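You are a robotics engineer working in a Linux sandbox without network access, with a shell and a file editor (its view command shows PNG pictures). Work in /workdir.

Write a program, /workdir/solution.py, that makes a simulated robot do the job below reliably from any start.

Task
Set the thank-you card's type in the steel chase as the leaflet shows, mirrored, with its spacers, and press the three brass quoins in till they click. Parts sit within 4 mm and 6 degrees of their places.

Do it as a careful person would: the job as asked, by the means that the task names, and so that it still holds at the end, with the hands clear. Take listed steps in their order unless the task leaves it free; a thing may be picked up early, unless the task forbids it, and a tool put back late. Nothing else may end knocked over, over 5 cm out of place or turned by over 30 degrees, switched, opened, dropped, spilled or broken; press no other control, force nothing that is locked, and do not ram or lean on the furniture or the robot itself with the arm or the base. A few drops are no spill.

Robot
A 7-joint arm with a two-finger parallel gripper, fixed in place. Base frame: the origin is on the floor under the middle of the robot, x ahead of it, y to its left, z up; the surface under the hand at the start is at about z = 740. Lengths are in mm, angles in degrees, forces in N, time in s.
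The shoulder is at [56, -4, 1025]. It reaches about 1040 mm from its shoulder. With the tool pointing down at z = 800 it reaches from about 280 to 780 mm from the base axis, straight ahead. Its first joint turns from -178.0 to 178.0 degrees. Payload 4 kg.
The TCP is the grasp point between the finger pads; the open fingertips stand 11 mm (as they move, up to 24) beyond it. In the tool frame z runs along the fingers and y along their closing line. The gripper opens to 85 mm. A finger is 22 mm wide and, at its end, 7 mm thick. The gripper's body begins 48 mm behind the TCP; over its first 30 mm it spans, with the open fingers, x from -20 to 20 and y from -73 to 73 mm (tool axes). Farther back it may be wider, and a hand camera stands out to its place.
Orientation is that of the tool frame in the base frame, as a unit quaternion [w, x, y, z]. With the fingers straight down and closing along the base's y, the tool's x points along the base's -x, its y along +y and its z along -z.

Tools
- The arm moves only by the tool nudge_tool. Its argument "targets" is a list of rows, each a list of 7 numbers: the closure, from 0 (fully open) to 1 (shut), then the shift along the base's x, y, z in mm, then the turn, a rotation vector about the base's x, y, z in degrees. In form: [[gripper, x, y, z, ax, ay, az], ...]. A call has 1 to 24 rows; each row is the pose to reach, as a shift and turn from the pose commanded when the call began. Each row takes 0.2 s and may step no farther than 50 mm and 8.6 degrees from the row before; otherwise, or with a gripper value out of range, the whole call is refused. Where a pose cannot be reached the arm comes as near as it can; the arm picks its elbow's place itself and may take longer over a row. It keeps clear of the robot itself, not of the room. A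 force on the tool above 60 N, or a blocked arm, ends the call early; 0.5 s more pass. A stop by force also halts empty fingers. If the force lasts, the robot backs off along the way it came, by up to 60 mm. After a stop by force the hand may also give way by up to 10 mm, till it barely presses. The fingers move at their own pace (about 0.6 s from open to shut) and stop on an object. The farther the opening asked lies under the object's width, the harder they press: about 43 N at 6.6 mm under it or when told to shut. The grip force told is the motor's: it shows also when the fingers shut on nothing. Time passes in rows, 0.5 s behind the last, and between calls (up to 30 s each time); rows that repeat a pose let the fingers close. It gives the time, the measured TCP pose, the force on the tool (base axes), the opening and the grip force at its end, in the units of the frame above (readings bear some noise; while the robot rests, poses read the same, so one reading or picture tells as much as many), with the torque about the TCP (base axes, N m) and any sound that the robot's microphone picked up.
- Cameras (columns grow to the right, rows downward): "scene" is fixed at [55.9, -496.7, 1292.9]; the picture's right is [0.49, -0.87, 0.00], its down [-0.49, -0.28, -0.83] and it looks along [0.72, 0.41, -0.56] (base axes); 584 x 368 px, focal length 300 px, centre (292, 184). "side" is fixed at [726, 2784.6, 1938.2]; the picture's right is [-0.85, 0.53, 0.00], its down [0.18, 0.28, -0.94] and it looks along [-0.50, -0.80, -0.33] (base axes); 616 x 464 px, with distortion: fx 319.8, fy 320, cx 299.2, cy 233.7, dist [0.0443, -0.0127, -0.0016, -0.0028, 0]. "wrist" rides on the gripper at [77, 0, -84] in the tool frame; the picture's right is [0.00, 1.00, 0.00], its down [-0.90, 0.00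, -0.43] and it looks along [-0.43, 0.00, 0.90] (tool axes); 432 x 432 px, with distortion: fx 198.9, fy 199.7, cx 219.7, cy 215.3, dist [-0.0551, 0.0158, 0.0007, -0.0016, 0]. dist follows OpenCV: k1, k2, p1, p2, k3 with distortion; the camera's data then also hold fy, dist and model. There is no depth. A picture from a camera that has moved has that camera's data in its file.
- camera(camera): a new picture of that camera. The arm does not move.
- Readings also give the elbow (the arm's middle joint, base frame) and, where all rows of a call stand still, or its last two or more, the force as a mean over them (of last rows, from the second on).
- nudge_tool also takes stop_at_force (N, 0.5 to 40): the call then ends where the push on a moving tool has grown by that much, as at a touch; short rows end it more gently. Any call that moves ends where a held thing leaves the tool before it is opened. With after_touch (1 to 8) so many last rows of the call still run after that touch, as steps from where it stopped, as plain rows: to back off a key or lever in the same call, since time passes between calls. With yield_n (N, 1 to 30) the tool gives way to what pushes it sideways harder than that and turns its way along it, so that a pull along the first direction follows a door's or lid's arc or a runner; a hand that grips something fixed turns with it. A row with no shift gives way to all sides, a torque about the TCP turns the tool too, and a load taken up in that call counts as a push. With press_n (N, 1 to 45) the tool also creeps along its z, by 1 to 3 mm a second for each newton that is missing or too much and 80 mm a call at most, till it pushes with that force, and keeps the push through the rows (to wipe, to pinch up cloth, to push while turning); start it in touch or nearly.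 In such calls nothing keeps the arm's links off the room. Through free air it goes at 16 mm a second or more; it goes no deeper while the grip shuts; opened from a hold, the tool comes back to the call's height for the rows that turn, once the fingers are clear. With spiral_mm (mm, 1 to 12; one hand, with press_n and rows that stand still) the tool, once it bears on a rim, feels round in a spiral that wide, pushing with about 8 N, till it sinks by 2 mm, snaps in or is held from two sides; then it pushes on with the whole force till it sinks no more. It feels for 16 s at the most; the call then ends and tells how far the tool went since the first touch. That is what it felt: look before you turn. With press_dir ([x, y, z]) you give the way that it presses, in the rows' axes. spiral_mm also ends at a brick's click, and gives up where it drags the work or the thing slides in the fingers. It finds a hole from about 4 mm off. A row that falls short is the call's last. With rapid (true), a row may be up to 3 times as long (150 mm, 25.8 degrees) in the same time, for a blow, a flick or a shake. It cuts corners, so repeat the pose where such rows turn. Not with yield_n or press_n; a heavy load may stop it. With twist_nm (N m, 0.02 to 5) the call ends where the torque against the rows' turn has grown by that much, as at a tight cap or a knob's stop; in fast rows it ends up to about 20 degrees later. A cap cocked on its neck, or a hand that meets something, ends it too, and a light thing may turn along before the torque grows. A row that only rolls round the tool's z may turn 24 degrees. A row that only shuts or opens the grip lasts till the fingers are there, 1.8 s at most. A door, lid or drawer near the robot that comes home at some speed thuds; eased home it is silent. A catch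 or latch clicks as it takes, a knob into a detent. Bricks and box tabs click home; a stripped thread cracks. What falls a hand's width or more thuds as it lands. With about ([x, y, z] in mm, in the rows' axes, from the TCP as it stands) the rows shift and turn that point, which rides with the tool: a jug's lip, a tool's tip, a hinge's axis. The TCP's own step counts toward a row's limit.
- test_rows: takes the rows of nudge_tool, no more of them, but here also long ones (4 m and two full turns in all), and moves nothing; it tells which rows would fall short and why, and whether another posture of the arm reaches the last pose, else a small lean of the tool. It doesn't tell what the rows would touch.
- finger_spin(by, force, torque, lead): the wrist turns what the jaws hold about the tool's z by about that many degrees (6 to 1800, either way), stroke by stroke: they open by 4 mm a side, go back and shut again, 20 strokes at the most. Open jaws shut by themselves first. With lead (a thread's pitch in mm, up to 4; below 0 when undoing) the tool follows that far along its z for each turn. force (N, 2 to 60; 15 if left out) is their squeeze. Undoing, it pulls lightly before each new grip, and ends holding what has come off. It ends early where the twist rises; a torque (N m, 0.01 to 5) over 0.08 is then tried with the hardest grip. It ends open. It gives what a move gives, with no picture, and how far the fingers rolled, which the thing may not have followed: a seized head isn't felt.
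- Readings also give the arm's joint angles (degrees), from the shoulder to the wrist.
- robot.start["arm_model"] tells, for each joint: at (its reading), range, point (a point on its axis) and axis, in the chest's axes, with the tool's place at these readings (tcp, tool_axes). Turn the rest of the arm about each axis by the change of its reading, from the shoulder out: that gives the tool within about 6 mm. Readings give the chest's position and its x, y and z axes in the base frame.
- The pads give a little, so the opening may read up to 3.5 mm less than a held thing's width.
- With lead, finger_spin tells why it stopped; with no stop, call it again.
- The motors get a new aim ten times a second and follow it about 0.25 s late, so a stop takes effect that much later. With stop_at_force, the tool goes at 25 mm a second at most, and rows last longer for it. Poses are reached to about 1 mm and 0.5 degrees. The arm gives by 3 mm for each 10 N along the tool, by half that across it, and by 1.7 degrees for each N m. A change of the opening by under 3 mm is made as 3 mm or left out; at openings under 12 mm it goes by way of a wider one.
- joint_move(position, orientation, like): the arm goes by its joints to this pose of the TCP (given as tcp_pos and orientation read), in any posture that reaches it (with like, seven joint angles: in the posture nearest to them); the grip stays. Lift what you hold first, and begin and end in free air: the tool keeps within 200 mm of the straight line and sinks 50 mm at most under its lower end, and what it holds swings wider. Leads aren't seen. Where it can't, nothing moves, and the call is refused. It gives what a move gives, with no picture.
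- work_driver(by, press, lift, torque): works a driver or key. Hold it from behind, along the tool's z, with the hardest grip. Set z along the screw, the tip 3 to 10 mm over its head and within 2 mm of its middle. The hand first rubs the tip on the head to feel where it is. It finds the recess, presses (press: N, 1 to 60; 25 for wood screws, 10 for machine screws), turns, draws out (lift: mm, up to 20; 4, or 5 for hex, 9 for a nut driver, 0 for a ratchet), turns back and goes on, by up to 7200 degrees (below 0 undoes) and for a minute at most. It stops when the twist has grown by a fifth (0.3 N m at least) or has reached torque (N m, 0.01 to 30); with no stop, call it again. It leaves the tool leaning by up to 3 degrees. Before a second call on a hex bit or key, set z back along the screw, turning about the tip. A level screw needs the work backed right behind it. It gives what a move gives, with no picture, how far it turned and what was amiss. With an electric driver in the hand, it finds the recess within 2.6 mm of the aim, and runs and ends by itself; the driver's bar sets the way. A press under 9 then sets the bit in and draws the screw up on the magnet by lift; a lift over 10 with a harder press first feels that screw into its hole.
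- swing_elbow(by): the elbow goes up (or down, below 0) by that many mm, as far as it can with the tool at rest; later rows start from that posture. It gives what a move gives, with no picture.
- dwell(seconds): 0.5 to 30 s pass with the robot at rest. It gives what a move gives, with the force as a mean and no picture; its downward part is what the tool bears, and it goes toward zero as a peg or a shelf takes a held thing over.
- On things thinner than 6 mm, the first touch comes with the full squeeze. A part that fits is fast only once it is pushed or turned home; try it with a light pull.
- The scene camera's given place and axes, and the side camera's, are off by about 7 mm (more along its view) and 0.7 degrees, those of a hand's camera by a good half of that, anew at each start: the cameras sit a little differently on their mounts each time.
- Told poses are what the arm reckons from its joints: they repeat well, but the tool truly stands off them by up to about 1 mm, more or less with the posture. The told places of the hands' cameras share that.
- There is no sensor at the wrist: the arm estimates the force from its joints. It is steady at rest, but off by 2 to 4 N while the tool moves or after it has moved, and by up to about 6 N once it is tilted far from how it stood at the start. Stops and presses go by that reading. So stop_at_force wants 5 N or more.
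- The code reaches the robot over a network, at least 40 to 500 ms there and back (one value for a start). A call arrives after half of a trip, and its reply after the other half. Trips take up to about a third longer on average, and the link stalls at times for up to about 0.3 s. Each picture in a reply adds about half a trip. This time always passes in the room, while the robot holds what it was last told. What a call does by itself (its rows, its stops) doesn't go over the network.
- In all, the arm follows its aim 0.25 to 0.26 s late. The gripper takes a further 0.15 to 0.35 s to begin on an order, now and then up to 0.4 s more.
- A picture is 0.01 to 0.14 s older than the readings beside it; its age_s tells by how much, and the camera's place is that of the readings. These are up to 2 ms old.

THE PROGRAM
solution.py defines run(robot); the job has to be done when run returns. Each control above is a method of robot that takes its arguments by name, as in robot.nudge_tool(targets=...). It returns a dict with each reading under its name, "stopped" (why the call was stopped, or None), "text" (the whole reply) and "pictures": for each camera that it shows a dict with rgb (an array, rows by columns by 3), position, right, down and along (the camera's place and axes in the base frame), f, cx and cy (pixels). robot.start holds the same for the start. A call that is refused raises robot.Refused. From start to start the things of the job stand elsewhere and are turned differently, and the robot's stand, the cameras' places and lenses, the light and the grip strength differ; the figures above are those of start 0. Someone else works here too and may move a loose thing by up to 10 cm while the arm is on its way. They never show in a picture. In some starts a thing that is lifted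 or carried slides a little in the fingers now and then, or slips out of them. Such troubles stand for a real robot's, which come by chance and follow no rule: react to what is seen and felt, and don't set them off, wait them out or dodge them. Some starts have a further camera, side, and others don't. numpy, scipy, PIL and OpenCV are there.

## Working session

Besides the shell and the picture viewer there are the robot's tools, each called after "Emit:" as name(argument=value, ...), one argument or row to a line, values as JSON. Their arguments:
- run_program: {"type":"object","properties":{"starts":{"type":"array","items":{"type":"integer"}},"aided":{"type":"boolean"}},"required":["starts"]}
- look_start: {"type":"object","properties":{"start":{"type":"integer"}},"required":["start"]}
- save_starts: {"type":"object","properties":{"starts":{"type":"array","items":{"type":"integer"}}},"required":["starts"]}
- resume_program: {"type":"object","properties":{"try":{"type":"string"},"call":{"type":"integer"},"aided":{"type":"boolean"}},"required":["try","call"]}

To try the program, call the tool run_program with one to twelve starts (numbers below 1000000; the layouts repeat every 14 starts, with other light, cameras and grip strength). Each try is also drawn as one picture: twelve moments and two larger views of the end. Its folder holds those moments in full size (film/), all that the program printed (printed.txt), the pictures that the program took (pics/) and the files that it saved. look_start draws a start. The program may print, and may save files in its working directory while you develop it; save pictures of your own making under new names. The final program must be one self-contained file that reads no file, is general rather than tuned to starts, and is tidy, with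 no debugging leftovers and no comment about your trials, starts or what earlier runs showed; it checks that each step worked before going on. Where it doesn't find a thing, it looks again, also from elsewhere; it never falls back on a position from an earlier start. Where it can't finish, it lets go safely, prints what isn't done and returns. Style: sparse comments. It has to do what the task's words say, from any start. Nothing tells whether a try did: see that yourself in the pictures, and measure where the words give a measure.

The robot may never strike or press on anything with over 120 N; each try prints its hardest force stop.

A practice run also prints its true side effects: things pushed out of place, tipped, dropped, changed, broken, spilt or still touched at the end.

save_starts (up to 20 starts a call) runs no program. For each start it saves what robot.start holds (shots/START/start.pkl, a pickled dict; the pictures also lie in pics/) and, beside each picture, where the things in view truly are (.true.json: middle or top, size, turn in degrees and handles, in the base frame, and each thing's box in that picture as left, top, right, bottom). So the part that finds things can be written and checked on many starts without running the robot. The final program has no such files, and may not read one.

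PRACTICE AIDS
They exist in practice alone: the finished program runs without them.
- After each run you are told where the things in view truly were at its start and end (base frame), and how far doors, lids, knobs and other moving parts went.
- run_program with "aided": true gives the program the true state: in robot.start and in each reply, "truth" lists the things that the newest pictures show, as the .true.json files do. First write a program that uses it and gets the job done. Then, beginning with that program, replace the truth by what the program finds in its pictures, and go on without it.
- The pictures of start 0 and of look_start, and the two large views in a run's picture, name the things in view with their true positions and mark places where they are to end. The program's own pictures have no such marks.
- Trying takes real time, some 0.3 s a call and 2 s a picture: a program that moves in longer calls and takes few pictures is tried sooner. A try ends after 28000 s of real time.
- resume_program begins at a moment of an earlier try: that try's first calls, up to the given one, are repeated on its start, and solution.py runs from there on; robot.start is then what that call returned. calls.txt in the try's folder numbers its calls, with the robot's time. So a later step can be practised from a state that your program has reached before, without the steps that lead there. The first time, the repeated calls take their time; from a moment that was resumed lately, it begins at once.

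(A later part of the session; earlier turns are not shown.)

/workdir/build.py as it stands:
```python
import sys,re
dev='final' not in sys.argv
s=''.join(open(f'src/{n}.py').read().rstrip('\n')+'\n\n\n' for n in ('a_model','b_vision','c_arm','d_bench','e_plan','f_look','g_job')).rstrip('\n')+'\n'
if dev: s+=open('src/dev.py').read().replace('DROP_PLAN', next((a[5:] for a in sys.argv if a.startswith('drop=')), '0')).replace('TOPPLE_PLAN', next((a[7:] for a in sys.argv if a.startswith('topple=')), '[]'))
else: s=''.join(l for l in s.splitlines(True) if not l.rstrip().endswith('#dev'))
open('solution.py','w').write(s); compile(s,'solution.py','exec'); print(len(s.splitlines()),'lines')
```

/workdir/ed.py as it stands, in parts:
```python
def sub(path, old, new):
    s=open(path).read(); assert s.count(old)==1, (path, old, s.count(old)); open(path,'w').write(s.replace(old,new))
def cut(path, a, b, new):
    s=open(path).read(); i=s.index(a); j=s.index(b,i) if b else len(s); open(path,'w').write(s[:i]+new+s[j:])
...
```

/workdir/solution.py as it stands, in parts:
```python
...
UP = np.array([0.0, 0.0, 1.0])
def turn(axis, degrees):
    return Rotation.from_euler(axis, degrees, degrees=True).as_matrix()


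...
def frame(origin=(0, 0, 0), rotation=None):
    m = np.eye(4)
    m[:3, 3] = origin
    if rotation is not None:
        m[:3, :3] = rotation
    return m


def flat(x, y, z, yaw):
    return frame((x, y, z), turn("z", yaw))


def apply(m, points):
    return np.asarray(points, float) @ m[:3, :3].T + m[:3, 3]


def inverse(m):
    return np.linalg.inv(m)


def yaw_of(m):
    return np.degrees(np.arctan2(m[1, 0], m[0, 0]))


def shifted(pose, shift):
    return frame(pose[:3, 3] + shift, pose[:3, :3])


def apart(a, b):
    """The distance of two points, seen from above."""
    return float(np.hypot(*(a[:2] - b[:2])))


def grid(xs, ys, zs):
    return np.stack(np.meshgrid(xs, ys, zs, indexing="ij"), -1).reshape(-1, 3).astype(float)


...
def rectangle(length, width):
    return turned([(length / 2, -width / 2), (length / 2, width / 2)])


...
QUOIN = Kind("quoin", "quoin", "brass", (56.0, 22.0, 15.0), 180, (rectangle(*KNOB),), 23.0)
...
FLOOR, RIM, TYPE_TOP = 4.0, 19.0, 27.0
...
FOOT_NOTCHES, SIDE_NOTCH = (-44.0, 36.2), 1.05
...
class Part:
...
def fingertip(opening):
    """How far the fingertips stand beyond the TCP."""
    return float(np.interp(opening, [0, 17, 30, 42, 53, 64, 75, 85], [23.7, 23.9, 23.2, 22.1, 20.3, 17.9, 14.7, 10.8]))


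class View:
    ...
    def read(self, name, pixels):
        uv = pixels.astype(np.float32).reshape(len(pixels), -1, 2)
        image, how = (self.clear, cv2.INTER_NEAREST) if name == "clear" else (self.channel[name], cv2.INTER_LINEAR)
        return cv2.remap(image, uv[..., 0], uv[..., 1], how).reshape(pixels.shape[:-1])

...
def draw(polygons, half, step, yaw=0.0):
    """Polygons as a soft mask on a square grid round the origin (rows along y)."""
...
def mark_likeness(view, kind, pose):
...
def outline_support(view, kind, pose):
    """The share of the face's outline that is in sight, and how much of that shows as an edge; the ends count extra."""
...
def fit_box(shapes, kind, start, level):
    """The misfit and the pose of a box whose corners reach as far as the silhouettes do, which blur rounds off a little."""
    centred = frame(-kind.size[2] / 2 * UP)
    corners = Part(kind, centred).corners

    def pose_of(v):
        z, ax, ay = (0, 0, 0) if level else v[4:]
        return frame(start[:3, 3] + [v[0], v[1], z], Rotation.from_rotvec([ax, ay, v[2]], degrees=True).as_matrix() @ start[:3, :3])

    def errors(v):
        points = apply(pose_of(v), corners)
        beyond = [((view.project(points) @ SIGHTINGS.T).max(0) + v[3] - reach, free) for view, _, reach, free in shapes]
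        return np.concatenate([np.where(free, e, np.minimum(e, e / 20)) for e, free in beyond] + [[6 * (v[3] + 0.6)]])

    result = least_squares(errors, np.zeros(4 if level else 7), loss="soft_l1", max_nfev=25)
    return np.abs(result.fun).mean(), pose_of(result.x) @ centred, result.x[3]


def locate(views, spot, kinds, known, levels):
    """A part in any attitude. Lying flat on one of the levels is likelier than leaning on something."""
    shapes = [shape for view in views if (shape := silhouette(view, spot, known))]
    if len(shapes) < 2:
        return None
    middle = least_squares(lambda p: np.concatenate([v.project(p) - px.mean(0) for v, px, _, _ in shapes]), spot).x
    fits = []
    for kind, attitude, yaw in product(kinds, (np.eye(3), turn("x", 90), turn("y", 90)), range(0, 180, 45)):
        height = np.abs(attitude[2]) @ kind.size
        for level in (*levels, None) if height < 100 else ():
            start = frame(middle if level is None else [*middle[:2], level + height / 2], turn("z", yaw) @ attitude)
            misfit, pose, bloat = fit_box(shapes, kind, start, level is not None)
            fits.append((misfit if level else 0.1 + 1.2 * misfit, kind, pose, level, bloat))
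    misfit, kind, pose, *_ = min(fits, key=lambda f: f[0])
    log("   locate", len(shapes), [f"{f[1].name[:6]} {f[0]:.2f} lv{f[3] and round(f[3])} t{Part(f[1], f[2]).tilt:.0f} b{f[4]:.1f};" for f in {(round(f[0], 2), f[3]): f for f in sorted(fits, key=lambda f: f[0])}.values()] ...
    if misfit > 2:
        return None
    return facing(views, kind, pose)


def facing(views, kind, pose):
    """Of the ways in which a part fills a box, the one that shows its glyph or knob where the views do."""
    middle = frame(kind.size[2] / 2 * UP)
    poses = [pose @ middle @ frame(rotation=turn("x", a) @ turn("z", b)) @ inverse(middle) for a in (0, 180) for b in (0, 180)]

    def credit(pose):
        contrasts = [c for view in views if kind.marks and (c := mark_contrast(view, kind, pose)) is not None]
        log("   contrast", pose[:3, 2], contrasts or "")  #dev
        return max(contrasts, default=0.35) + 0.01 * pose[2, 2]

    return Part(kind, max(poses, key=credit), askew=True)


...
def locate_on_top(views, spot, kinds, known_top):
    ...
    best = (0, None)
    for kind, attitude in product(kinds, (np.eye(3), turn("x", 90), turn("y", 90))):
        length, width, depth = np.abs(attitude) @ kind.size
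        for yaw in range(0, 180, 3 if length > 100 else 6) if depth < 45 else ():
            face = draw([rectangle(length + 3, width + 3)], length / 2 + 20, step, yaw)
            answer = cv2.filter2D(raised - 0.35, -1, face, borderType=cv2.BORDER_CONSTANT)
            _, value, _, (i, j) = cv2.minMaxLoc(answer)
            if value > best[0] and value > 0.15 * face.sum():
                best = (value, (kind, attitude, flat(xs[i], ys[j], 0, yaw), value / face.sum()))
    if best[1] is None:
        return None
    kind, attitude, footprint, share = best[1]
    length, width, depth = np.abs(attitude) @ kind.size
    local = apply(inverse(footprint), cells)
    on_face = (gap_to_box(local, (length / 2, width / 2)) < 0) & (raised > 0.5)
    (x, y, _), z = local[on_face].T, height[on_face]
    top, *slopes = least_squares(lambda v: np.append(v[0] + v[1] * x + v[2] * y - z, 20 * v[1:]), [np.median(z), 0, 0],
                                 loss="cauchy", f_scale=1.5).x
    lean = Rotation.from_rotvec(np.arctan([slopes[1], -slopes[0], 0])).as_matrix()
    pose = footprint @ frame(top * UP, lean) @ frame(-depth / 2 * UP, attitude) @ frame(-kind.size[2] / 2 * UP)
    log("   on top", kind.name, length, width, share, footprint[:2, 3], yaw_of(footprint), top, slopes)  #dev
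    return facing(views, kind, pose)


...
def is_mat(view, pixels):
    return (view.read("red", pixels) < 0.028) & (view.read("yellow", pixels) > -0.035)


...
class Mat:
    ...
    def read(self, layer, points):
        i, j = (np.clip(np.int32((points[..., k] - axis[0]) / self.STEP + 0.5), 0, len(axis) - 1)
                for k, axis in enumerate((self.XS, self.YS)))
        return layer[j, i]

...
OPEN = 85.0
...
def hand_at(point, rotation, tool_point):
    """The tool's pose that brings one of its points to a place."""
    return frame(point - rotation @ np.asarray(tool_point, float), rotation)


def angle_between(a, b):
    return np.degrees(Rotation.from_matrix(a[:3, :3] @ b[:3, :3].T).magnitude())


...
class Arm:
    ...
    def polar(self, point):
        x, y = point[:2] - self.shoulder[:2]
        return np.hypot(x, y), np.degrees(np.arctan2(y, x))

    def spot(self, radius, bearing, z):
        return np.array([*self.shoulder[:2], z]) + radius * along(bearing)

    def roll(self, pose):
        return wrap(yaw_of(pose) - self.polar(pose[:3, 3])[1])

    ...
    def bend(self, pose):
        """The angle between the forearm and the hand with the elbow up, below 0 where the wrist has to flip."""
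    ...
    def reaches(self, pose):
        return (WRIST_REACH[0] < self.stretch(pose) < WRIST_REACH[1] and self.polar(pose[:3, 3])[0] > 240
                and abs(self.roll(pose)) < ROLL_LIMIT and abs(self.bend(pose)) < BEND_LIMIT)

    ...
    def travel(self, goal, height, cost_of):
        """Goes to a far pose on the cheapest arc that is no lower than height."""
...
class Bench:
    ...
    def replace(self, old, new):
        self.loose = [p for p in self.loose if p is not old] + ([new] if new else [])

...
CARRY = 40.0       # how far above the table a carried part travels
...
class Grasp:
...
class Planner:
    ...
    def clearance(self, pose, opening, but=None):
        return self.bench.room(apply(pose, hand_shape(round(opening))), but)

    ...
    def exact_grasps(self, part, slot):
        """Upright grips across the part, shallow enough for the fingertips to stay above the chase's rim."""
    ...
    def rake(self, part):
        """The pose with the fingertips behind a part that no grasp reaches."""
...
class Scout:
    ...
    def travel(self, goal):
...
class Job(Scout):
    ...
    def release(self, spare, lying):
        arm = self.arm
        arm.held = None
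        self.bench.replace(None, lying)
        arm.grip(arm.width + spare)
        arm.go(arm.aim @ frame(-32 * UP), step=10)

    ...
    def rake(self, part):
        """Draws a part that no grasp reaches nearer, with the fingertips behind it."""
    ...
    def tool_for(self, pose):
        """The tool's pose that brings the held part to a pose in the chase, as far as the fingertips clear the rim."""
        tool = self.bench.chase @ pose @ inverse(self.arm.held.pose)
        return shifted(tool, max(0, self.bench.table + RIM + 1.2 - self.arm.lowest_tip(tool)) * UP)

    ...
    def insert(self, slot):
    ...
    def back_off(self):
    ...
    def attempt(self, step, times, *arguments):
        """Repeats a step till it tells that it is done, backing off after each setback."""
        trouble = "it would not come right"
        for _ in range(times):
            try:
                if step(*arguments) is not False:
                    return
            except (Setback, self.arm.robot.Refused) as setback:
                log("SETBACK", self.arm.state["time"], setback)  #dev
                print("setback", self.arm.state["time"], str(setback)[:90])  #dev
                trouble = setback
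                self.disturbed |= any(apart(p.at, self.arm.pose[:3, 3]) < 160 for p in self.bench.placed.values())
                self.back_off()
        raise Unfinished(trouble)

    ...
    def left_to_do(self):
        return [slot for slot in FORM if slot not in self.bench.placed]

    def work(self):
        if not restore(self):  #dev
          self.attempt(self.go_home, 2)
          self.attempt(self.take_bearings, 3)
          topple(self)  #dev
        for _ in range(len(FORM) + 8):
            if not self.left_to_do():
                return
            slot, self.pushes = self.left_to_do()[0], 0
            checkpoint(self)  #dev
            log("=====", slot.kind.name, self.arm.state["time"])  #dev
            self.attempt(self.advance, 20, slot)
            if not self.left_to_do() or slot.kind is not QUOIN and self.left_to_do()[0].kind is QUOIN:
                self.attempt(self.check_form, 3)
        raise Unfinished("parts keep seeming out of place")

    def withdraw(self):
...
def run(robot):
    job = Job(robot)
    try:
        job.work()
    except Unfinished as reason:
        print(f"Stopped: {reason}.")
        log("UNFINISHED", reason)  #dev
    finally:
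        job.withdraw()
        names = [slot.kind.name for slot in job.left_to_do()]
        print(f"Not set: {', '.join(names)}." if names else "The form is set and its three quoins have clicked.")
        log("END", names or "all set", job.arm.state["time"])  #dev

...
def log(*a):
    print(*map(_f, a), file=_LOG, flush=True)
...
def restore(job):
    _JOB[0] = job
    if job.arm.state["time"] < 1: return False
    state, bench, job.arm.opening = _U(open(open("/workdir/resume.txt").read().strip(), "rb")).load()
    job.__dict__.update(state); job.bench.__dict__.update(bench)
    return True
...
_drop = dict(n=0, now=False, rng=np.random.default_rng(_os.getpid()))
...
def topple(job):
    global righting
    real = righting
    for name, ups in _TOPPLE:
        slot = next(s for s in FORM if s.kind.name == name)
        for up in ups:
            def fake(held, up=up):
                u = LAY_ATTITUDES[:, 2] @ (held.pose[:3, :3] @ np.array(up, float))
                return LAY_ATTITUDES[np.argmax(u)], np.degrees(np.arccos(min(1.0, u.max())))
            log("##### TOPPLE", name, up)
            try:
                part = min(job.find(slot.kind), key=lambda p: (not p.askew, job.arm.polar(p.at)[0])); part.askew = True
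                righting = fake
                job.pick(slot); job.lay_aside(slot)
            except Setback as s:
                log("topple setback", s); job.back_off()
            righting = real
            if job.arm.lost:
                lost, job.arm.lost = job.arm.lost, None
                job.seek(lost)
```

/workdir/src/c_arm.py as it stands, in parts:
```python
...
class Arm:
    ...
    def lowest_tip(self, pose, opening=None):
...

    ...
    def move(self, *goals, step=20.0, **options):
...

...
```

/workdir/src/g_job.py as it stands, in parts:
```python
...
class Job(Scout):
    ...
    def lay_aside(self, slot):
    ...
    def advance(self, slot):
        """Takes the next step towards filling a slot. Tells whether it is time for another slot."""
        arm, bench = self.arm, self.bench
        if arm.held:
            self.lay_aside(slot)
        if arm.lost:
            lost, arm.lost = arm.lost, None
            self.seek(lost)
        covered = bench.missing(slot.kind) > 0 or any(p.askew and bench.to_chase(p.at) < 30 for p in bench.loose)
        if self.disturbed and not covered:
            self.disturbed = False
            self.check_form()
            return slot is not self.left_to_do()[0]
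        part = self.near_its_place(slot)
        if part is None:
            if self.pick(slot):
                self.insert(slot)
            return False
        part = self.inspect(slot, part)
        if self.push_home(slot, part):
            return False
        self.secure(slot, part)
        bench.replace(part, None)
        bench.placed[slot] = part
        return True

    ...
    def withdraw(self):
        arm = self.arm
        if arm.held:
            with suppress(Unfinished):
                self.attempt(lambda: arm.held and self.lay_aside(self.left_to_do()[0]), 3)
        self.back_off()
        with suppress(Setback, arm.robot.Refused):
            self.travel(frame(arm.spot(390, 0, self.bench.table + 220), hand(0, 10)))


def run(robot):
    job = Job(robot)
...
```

```bash
cd /workdir && cat > /tmp/e3.py <<'EOF'
import sys; sys.path.insert(0,'/workdir')
from ed import *
sub(G,'''        if not restore(self):  #dev
          self.attempt(self.go_home, 2)
          self.attempt(self.take_bearings, 3)
          topple(self)  #dev
''','''        self.attempt(self.go_home, 2)
        self.attempt(self.take_bearings, 3)
''')
sub(V,''' @ centred, result.x[3]
''',''' @ centred
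''')
sub(V,'''            misfit, pose, bloat = fit_box(shapes, kind, start, level is not None)
            fits.append((misfit if level else 0.1 + 1.2 * misfit, kind, pose, level, bloat))
    misfit, kind, pose, *_ = min(fits, key=lambda f: f[0])
''','''            misfit, pose = fit_box(shapes, kind, start, level is not None)
            fits.append((misfit if level else 0.1 + 1.2 * misfit, kind, pose))
    misfit, kind, pose = min(fits, key=lambda f: f[0])
''')
cut(V,'''    log("   locate", len(shapes)''','''def facing(''','''    log("   locate", len(shapes), kind.name, misfit)  #dev
    return facing(views, kind, pose) if misfit < 2 else None


''')
sub(V,'''flat(xs[i], ys[j], 0, yaw), value / face.sum()))''','''flat(xs[i], ys[j], 0, yaw)))''')
sub(V,'''    kind, attitude, footprint, share = best[1]''','''    kind, attitude, footprint = best[1]''')
sub(V,'''length, width, share, footprint[:2, 3]''','''length, width, footprint[:2, 3]''')
sub(G,'''            except (Setback, self.arm.robot.Refused) as setback:''','''            except (Setback, self.arm.robot.Refused, ValueError, cv2.error) as setback:''')
s=open('build.py').read()
s=s.replace("if dev: s+=","""if dev: s=s.replace('''        self.attempt(self.go_home, 2)
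        self.attempt(self.take_bearings, 3)
''','''        if not restore(self):
          self.attempt(self.go_home, 2)
          self.attempt(self.take_bearings, 3)
          topple(self)
''')
if dev: s+=""")
s=s.replace("open('solution.py','w')","s=s.replace('RAKE_PLAN', str('rake' in sys.argv))\nopen('solution.py','w')")
open('build.py','w').write(s)
sub(D,'''    real = righting
''','''    real = righting
    if RAKE_PLAN:
        far = sorted(job.bench.loose, key=lambda p: -job.arm.polar(p.at)[0])[:3]
        part = far[_drop["rng"].integers(3)]
        log("##### RAKE", part.kind.name, part.at)
        try: job.rake(part)
        except Setback as s: log("rake setback", s); job.back_off()
''')
EOF
python3 /tmp/e3.py; cat ed.py; python3 build.py final && awk 'length>120{print FILENAME":"NR": "length}' solution.py | wc -l; awk 'length>124{print NR": "$0}' solution.py; python3 -m pyflakes solution.py; grep -n "def locate(" -A20 solution.py
```

```text
def sub(path, old, new):
    s=open(path).read(); assert s.count(old)==1, (path, old, s.count(old)); open(path,'w').write(s.replace(old,new))
def cut(path, a, b, new):
    s=open(path).read(); i=s.index(a); j=s.index(b,i) if b else len(s); open(path,'w').write(s[:i]+new+s[j:])
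M,V,A,J,D=[f'src/{n}.py' for n in ('a_model','b_vision','c_arm','d_job','dev')]
B,P,L,G=[f'src/{n}.py' for n in ('d_bench','e_plan','f_look','g_job')]
1963 lines
23
672:         return frame(start[:3, 3] + [v[0], v[1], z], Rotation.from_rotvec([ax, ay, v[2]], degrees=True).as_matrix() @ start[:3, :3])
703:     poses = [pose @ middle @ frame(rotation=turn("x", a) @ turn("z", b)) @ inverse(middle) for a in (0, 180) for b in (0, 180)]
1033:         count = 1 + int(max(np.linalg.norm(goal[:3, 3] - start[:3, 3]) / step, angle_between(goal, start) / min(8, step / 2)))
1340:                             yield Grasp(part, closed, pose, width, opening, cost + (14 - spare) / (1 if part.askew else 1.5))
1373:                 cost = apart(spot[:3, 3], now) / 30 + abs(roll - arm.roll(arm.pose)) / 12 + np.clip(14 - arm.bend(tool), 0, 20)
1632:             chosen = next((p for p in bench.loose if p.kind is slot.kind and p.distance < 260 and apart(p.at, old.at) < 25), None)
1665:             evidence = mark_likeness(view, kind, seen.pose) if kind.family == "type" else outline_support(view, kind, seen.pose)[1]
1732:         self.travel(self.tool_for(shifted(entry, (CARRY - FLOOR) * UP + 3 * lengthwise + 3 * slot.outward * (kind.family == "type"))))
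1745:         self.release(4.5 if kind.family == "spacer" else 6, Part(kind, self.bench.chase @ flat(*rest[:2, 3], FLOOR, yaw_of(rest)), 0.8))
1748:         return [entry @ frame((side, 0, RIM - FLOOR + height)) for side, height in ((0, 3), (1.1, 0.3), (-1.1, -0.7), (1.1, -1.7))]
1814:             spots = [(slot.x, SIDE_NOTCH)] if slot.yaw else [(x, slot.y) for x in ([slot.x] if slot.kind.marks else FOOT_NOTCHES)]
1831:             return hand_at(apply(chase, face + away * outward + height * UP), rotation, [0, side * OPEN / 2, fingertip(OPEN)])
683:def locate(views, spot, kinds, known, levels):
684-    """A part in any attitude. Lying flat on one of the levels is likelier than leaning on something."""
685-    shapes = [shape for view in views if (shape := silhouette(view, spot, known))]
686-    if len(shapes) < 2:
687-        return None
688-    middle = least_squares(lambda p: np.concatenate([v.project(p) - px.mean(0) for v, px, _, _ in shapes]), spot).x
689-    fits = []
690-    for kind, attitude, yaw in product(kinds, (np.eye(3), turn("x", 90), turn("y", 90)), range(0, 180, 45)):
691-        height = np.abs(attitude[2]) @ kind.size
692-        for level in (*levels, None) if height < 100 else ():
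693-            start = frame(middle if level is None else [*middle[:2], level + height / 2], turn("z", yaw) @ attitude)
694-            misfit, pose = fit_box(shapes, kind, start, level is not None)
695-            fits.append((misfit if level else 0.1 + 1.2 * misfit, kind, pose))
696-    misfit, kind, pose = min(fits, key=lambda f: f[0])
697-    return facing(views, kind, pose) if misfit < 2 else None
698-
699-
700-def facing(views, kind, pose):
701-    """Of the ways in which a part fills a box, the one that shows its glyph or knob where the views do."""
702-    middle = frame(kind.size[2] / 2 * UP)
703-    poses = [pose @ middle @ frame(rotation=turn("x", a) @ turn("z", b)) @ inverse(middle) for a in (0, 180) for b in (0, 180)]
python3.13: No module named pyflakes
```

```bash
cd /workdir && awk 'length>120 && length<=124{print NR": "$0}' solution.py
```

```text
490:     points = grid(np.linspace(4 - length / 2, length / 2 - 4, 30), np.linspace(4 - width / 2, width / 2 - 4, 4), [height])
496:     fits = np.interp(yellow, [0, 0.018], [0, 1]) if kind.stuff == "pale wood" else np.interp(yellow, [0.018, 0.035], [1, 0])
559:     return cv2.GaussianBlur(face, (0, 0), 0.7), np.uint8(draw([rectangle(length + 9, width + 9)], half, step, yaw) > 0.5)
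565:     lean = tuple(np.round((centre - view.eye[:2]) * (kind.height - kind.size[2]) / (view.eye[2] - top) * (kind is QUOIN)))
666:     """The misfit and the pose of a box whose corners reach as far as the silhouettes do, which blur rounds off a little."""
861:         self.free |= cv2.morphologyEx(np.uint8(seen & is_mat(view, pixels)), cv2.MORPH_OPEN, np.ones((3, 3), np.uint8)) > 0
1271:                 pose = next((p for p in tries if arm.reaches(p) and arm.bend(p) > 10 and self.clearance(p, 14) > 5), None)
1334:                     cost = 20 + base_cost + abs(tilt) / 3 + abs(skew) * max(part.kind.size) / 200 + abs(arm.roll(pose)) / 15
1366:         outline = np.vstack([np.linspace(a, b, 12 if apart(a, b) > 70 else 3) for a, b in combinations(lying.corners, 2)])
1383:                 again = [g.cost + 3 * max(0, 12 - self.clearance(g.pose, g.opening)) for g in self.exact_grasps(laid, slot)]
1822:         """Draws a part in with one fingertip till its side is at face. The hand leans so that the other clears the type."""
```

```bash
cd /workdir && cat > /tmp/e4.py <<'EOF'
import sys; sys.path.insert(0,'/workdir')
from ed import *
sub(V,'''    points = grid(np.linspace(4 - length / 2, length / 2 - 4, 30), np.linspace(4 - width / 2, width / 2 - 4, 4), [height])
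''','''    points = grid(np.linspace(-0.5, 0.5, 30) * (length - 8), np.linspace(-0.5, 0.5, 4) * (width - 8), [height])
''')
sub(V,'''    fits = np.interp(yellow, [0, 0.018], [0, 1]) if kind.stuff == "pale wood" else np.interp(yellow, [0.018, 0.035], [1, 0])
''','''    fits = np.interp(yellow, [0, 0.018, 0.035], [0, 1, 1] if kind.stuff == "pale wood" else [1, 1, 0])
''')
sub(V,'''    return cv2.GaussianBlur(face, (0, 0), 0.7), np.uint8(draw([rectangle(length + 9, width + 9)], half, step, yaw) > 0.5)
''','''    area = draw([rectangle(length + 9, width + 9)], half, step, yaw) > 0.5
    return cv2.GaussianBlur(face, (0, 0), 0.7), np.uint8(area)
''')
sub(V,'''    lean = tuple(np.round((centre - view.eye[:2]) * (kind.height - kind.size[2]) / (view.eye[2] - top) * (kind is QUOIN)))
''','''    knob = (kind.height - kind.size[2]) * (kind is QUOIN)
    lean = tuple(np.round((centre - view.eye[:2]) * knob / (view.eye[2] - top)))
''')
sub(V,'''    """The misfit and the pose of a box whose corners reach as far as the silhouettes do, which blur rounds off a little."""''',
'''    """The misfit and the pose of a box whose corners reach as far as the silhouettes do, allowing for blur."""''')
sub(V,'''        return frame(start[:3, 3] + [v[0], v[1], z], Rotation.from_rotvec([ax, ay, v[2]], degrees=True).as_matrix() @ start[:3, :3])
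''','''        swing = Rotation.from_rotvec([ax, ay, v[2]], degrees=True).as_matrix()
        return frame(start[:3, 3] + [v[0], v[1], z], swing @ start[:3, :3])
''')
sub(V,'''    poses = [pose @ middle @ frame(rotation=turn("x", a) @ turn("z", b)) @ inverse(middle) for a in (0, 180) for b in (0, 180)]
''','''    poses = [pose @ middle @ frame(rotation=turn("x", a) @ turn("z", b)) @ inverse(middle)
             for a in (0, 180) for b in (0, 180)]
''')
sub(V,'''        self.free |= cv2.morphologyEx(np.uint8(seen & is_mat(view, pixels)), cv2.MORPH_OPEN, np.ones((3, 3), np.uint8)) > 0
''','''        bare = np.uint8(seen & is_mat(view, pixels))
        self.free |= cv2.morphologyEx(bare, cv2.MORPH_OPEN, np.ones((3, 3), np.uint8)) > 0
''')
sub(A,'''        count = 1 + int(max(np.linalg.norm(goal[:3, 3] - start[:3, 3]) / step, angle_between(goal, start) / min(8, step / 2)))
''','''        length = np.linalg.norm(goal[:3, 3] - start[:3, 3])
        count = 1 + int(max(length / step, angle_between(goal, start) / min(8, step / 2)))
''')
sub(P,'''                pose = next((p for p in tries if arm.reaches(p) and arm.bend(p) > 10 and self.clearance(p, 14) > 5), None)
''','''                tries = (p for p in tries if arm.reaches(p) and arm.bend(p) > 10 and self.clearance(p, 14) > 5)
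                pose = next(tries, None)
''')
sub(P,'''                    cost = 20 + base_cost + abs(tilt) / 3 + abs(skew) * max(part.kind.size) / 200 + abs(arm.roll(pose)) / 15
''','''                    cost = 20 + base_cost + abs(tilt) / 3 + abs(skew) * max(part.kind.size) / 200
                    cost += abs(arm.roll(pose)) / 15
''')
sub(P,'''                            yield Grasp(part, closed, pose, width, opening, cost + (14 - spare) / (1 if part.askew else 1.5))
''','''                            tightness = (14 - spare) / (1 if part.askew else 1.5)
                            yield Grasp(part, closed, pose, width, opening, cost + tightness)
''')
sub(P,'''        outline = np.vstack([np.linspace(a, b, 12 if apart(a, b) > 70 else 3) for a, b in combinations(lying.corners, 2)])
''','''        outline = np.vstack([np.linspace(a, b, 12 if apart(a, b) > 70 else 3)
                             for a, b in combinations(lying.corners, 2)])
''')
sub(P,'''                cost = apart(spot[:3, 3], now) / 30 + abs(roll - arm.roll(arm.pose)) / 12 + np.clip(14 - arm.bend(tool), 0, 20)
                options.append((cost, spot, tool))
''','''                cost = apart(spot[:3, 3], now) / 30 + abs(roll - arm.roll(arm.pose)) / 12
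                options.append((cost + np.clip(14 - arm.bend(tool), 0, 20), spot, tool))
''')
sub(P,'''                again = [g.cost + 3 * max(0, 12 - self.clearance(g.pose, g.opening)) for g in self.exact_grasps(laid, slot)]
''','''                again = [g.cost + 3 * max(0, 12 - self.clearance(g.pose, g.opening))
                         for g in self.exact_grasps(laid, slot)]
''')
sub(G,'''            chosen = next((p for p in bench.loose if p.kind is slot.kind and p.distance < 260 and apart(p.at, old.at) < 25), None)
''','''            close = [p for p in bench.loose if p.distance < 260 and apart(p.at, old.at) < 25]
            chosen = next((p for p in close if p.kind is slot.kind), None)
''')
sub(G,'''            evidence = mark_likeness(view, kind, seen.pose) if kind.family == "type" else outline_support(view, kind, seen.pose)[1]
''','''            evidence = (mark_likeness(view, kind, seen.pose) if kind.family == "type"
                        else outline_support(view, kind, seen.pose)[1])
''')
sub(G,'''        self.travel(self.tool_for(shifted(entry, (CARRY - FLOOR) * UP + 3 * lengthwise + 3 * slot.outward * (kind.family == "type"))))
''','''        clear = 3 * lengthwise + 3 * slot.outward * (kind.family == "type")
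        self.travel(self.tool_for(shifted(entry, (CARRY - FLOOR) * UP + clear)))
''')
sub(G,'''        self.release(4.5 if kind.family == "spacer" else 6, Part(kind, self.bench.chase @ flat(*rest[:2, 3], FLOOR, yaw_of(rest)), 0.8))
''','''        lying = Part(kind, self.bench.chase @ flat(*rest[:2, 3], FLOOR, yaw_of(rest)), 0.8)
        self.release(4.5 if kind.family == "spacer" else 6, lying)
''')
sub(G,'''        return [entry @ frame((side, 0, RIM - FLOOR + height)) for side, height in ((0, 3), (1.1, 0.3), (-1.1, -0.7), (1.1, -1.7))]
''','''        """A quoin is moved from side to side as it enters its notch."""
        steps = (0, 3), (1.1, 0.3), (-1.1, -0.7), (1.1, -1.7)
        return [entry @ frame((side, 0, RIM - FLOOR + height)) for side, height in steps]
''')
sub(G,'''            spots = [(slot.x, SIDE_NOTCH)] if slot.yaw else [(x, slot.y) for x in ([slot.x] if slot.kind.marks else FOOT_NOTCHES)]
            for x, y in spots:
''','''            y = SIDE_NOTCH if slot.yaw else slot.y
            for x in [slot.x] if slot.yaw or slot.kind.marks else FOOT_NOTCHES:
''')
sub(G,'''        """Draws a part in with one fingertip till its side is at face. The hand leans so that the other clears the type."""''',
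'''        """Draws a part's side to face with one fingertip. The hand leans so that the other one clears the type."""''')
sub(G,'''            return hand_at(apply(chase, face + away * outward + height * UP), rotation, [0, side * OPEN / 2, fingertip(OPEN)])
''','''            point = apply(chase, face + away * outward + height * UP)
            return hand_at(point, rotation, [0, side * OPEN / 2, fingertip(OPEN)])
''')
sub(G,'''    except Unfinished as reason:
        print(f"Stopped: {reason}.")
        log("UNFINISHED", reason)  #dev
    finally:
        job.withdraw()
        names = [slot.kind.name for slot in job.left_to_do()]
        print(f"Not set: {', '.join(names)}." if names else "The form is set and its three quoins have clicked.")
        log("END", names or "all set", job.arm.state["time"])  #dev''','''    except Exception as reason:
        print(f"Stopped: {reason}.")
        log("UNFINISHED", __import__("traceback").format_exc())  #dev
    job.withdraw()
    names = [slot.kind.name for slot in job.left_to_do()]
    print(f"Not set: {', '.join(names)}." if names else "The form is set and its three quoins have clicked.")
    log("END", names or "all set", job.arm.state["time"])  #dev''')
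sub(G,'''                log("SETBACK", self.arm.state["time"], setback)  #dev
''','''                log("SETBACK", self.arm.state["time"], setback, "" if isinstance(setback, Setback) else __import__("traceback").format_exc())  #dev
''')
EOF
python3 /tmp/e4.py; python3 build.py final && awk 'length>120{print NR": "$0}' solution.py
cat > unused.py <<'EOF'
import ast,collections,re
src=open('solution.py').read(); t=ast.parse(src)
cnt=collections.Counter(re.findall(r'\w+',src))
for n in ast.walk(t):
    if isinstance(n,(ast.FunctionDef,ast.ClassDef)) and cnt[n.name]<2 and not n.name.startswith('__'): print('unused def',n.name)
    if isinstance(n,ast.FunctionDef):
        st={x.id for x in ast.walk(n) if isinstance(x,ast.Name) and isinstance(x.ctx,ast.Store)}|{a.arg for a in n.args.args}
        ld={x.id for x in ast.walk(n) if isinstance(x,ast.Name) and isinstance(x.ctx,ast.Load)}
        if u:=st-ld-{'_','self'}: print(n.name,u)
for n in t.body:
    for x in ast.walk(n) if isinstance(n,(ast.Assign,ast.Import,ast.ImportFrom)) else ():
        nm=x.id if isinstance(x,ast.Name) and isinstance(x.ctx,ast.Store) else (x.asname or x.name) if isinstance(x,ast.alias) else None
        if nm and cnt[nm]<2: print('unused',nm)
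attrs=collections.Counter(x.attr for x in ast.walk(t) if isinstance(x,ast.Attribute) and isinstance(x.ctx,ast.Load))
print({x.attr for x in ast.walk(t) if isinstance(x,ast.Attribute) and isinstance(x.ctx,ast.Store) and not attrs[x.attr]})
import builtins
defined={x.id for x in ast.walk(t) if isinstance(x,ast.Name) and isinstance(x.ctx,ast.Store)}|{x.name for x in ast.walk(t) if isinstance(x,(ast.FunctionDef,ast.ClassDef,ast.ExceptHandler))}|{x.arg for x in ast.walk(t) if isinstance(x,ast.arg)}|{(x.asname or x.name) for x in ast.walk(t) if isinstance(x,ast.alias)}|set(dir(builtins))
print('undefined',{x.id for x in ast.walk(t) if isinstance(x,ast.Name)}-defined)
EOF
python3 unused.py
```

```text
1980 lines
set()
undefined set()
```

```bash
cd /workdir && cat > /tmp/e5.py <<'EOF'
import sys; sys.path.insert(0,'/workdir')
from ed import *
sub(G,'''        if arm.held:
            with suppress(Unfinished):
                self.attempt(lambda: arm.held and self.lay_aside(self.left_to_do()[0]), 3)
        self.back_off()
''','''        with suppress(Unfinished):
            self.attempt(lambda: arm.held and self.lay_aside(self.left_to_do()[0]), 3)
        if arm.held:
            with suppress(Setback, arm.robot.Refused):
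                arm.move(shifted(arm.aim, (self.bench.table - arm.lowest_tip(arm.aim)) * UP), step=4, stop_at_force=6)
                self.release(6, None)
        self.back_off()
''')
EOF
python3 /tmp/e5.py; python3 build.py drop=0.2 rake "topple=_random_topples(1)"
```

```text
2126 lines
```

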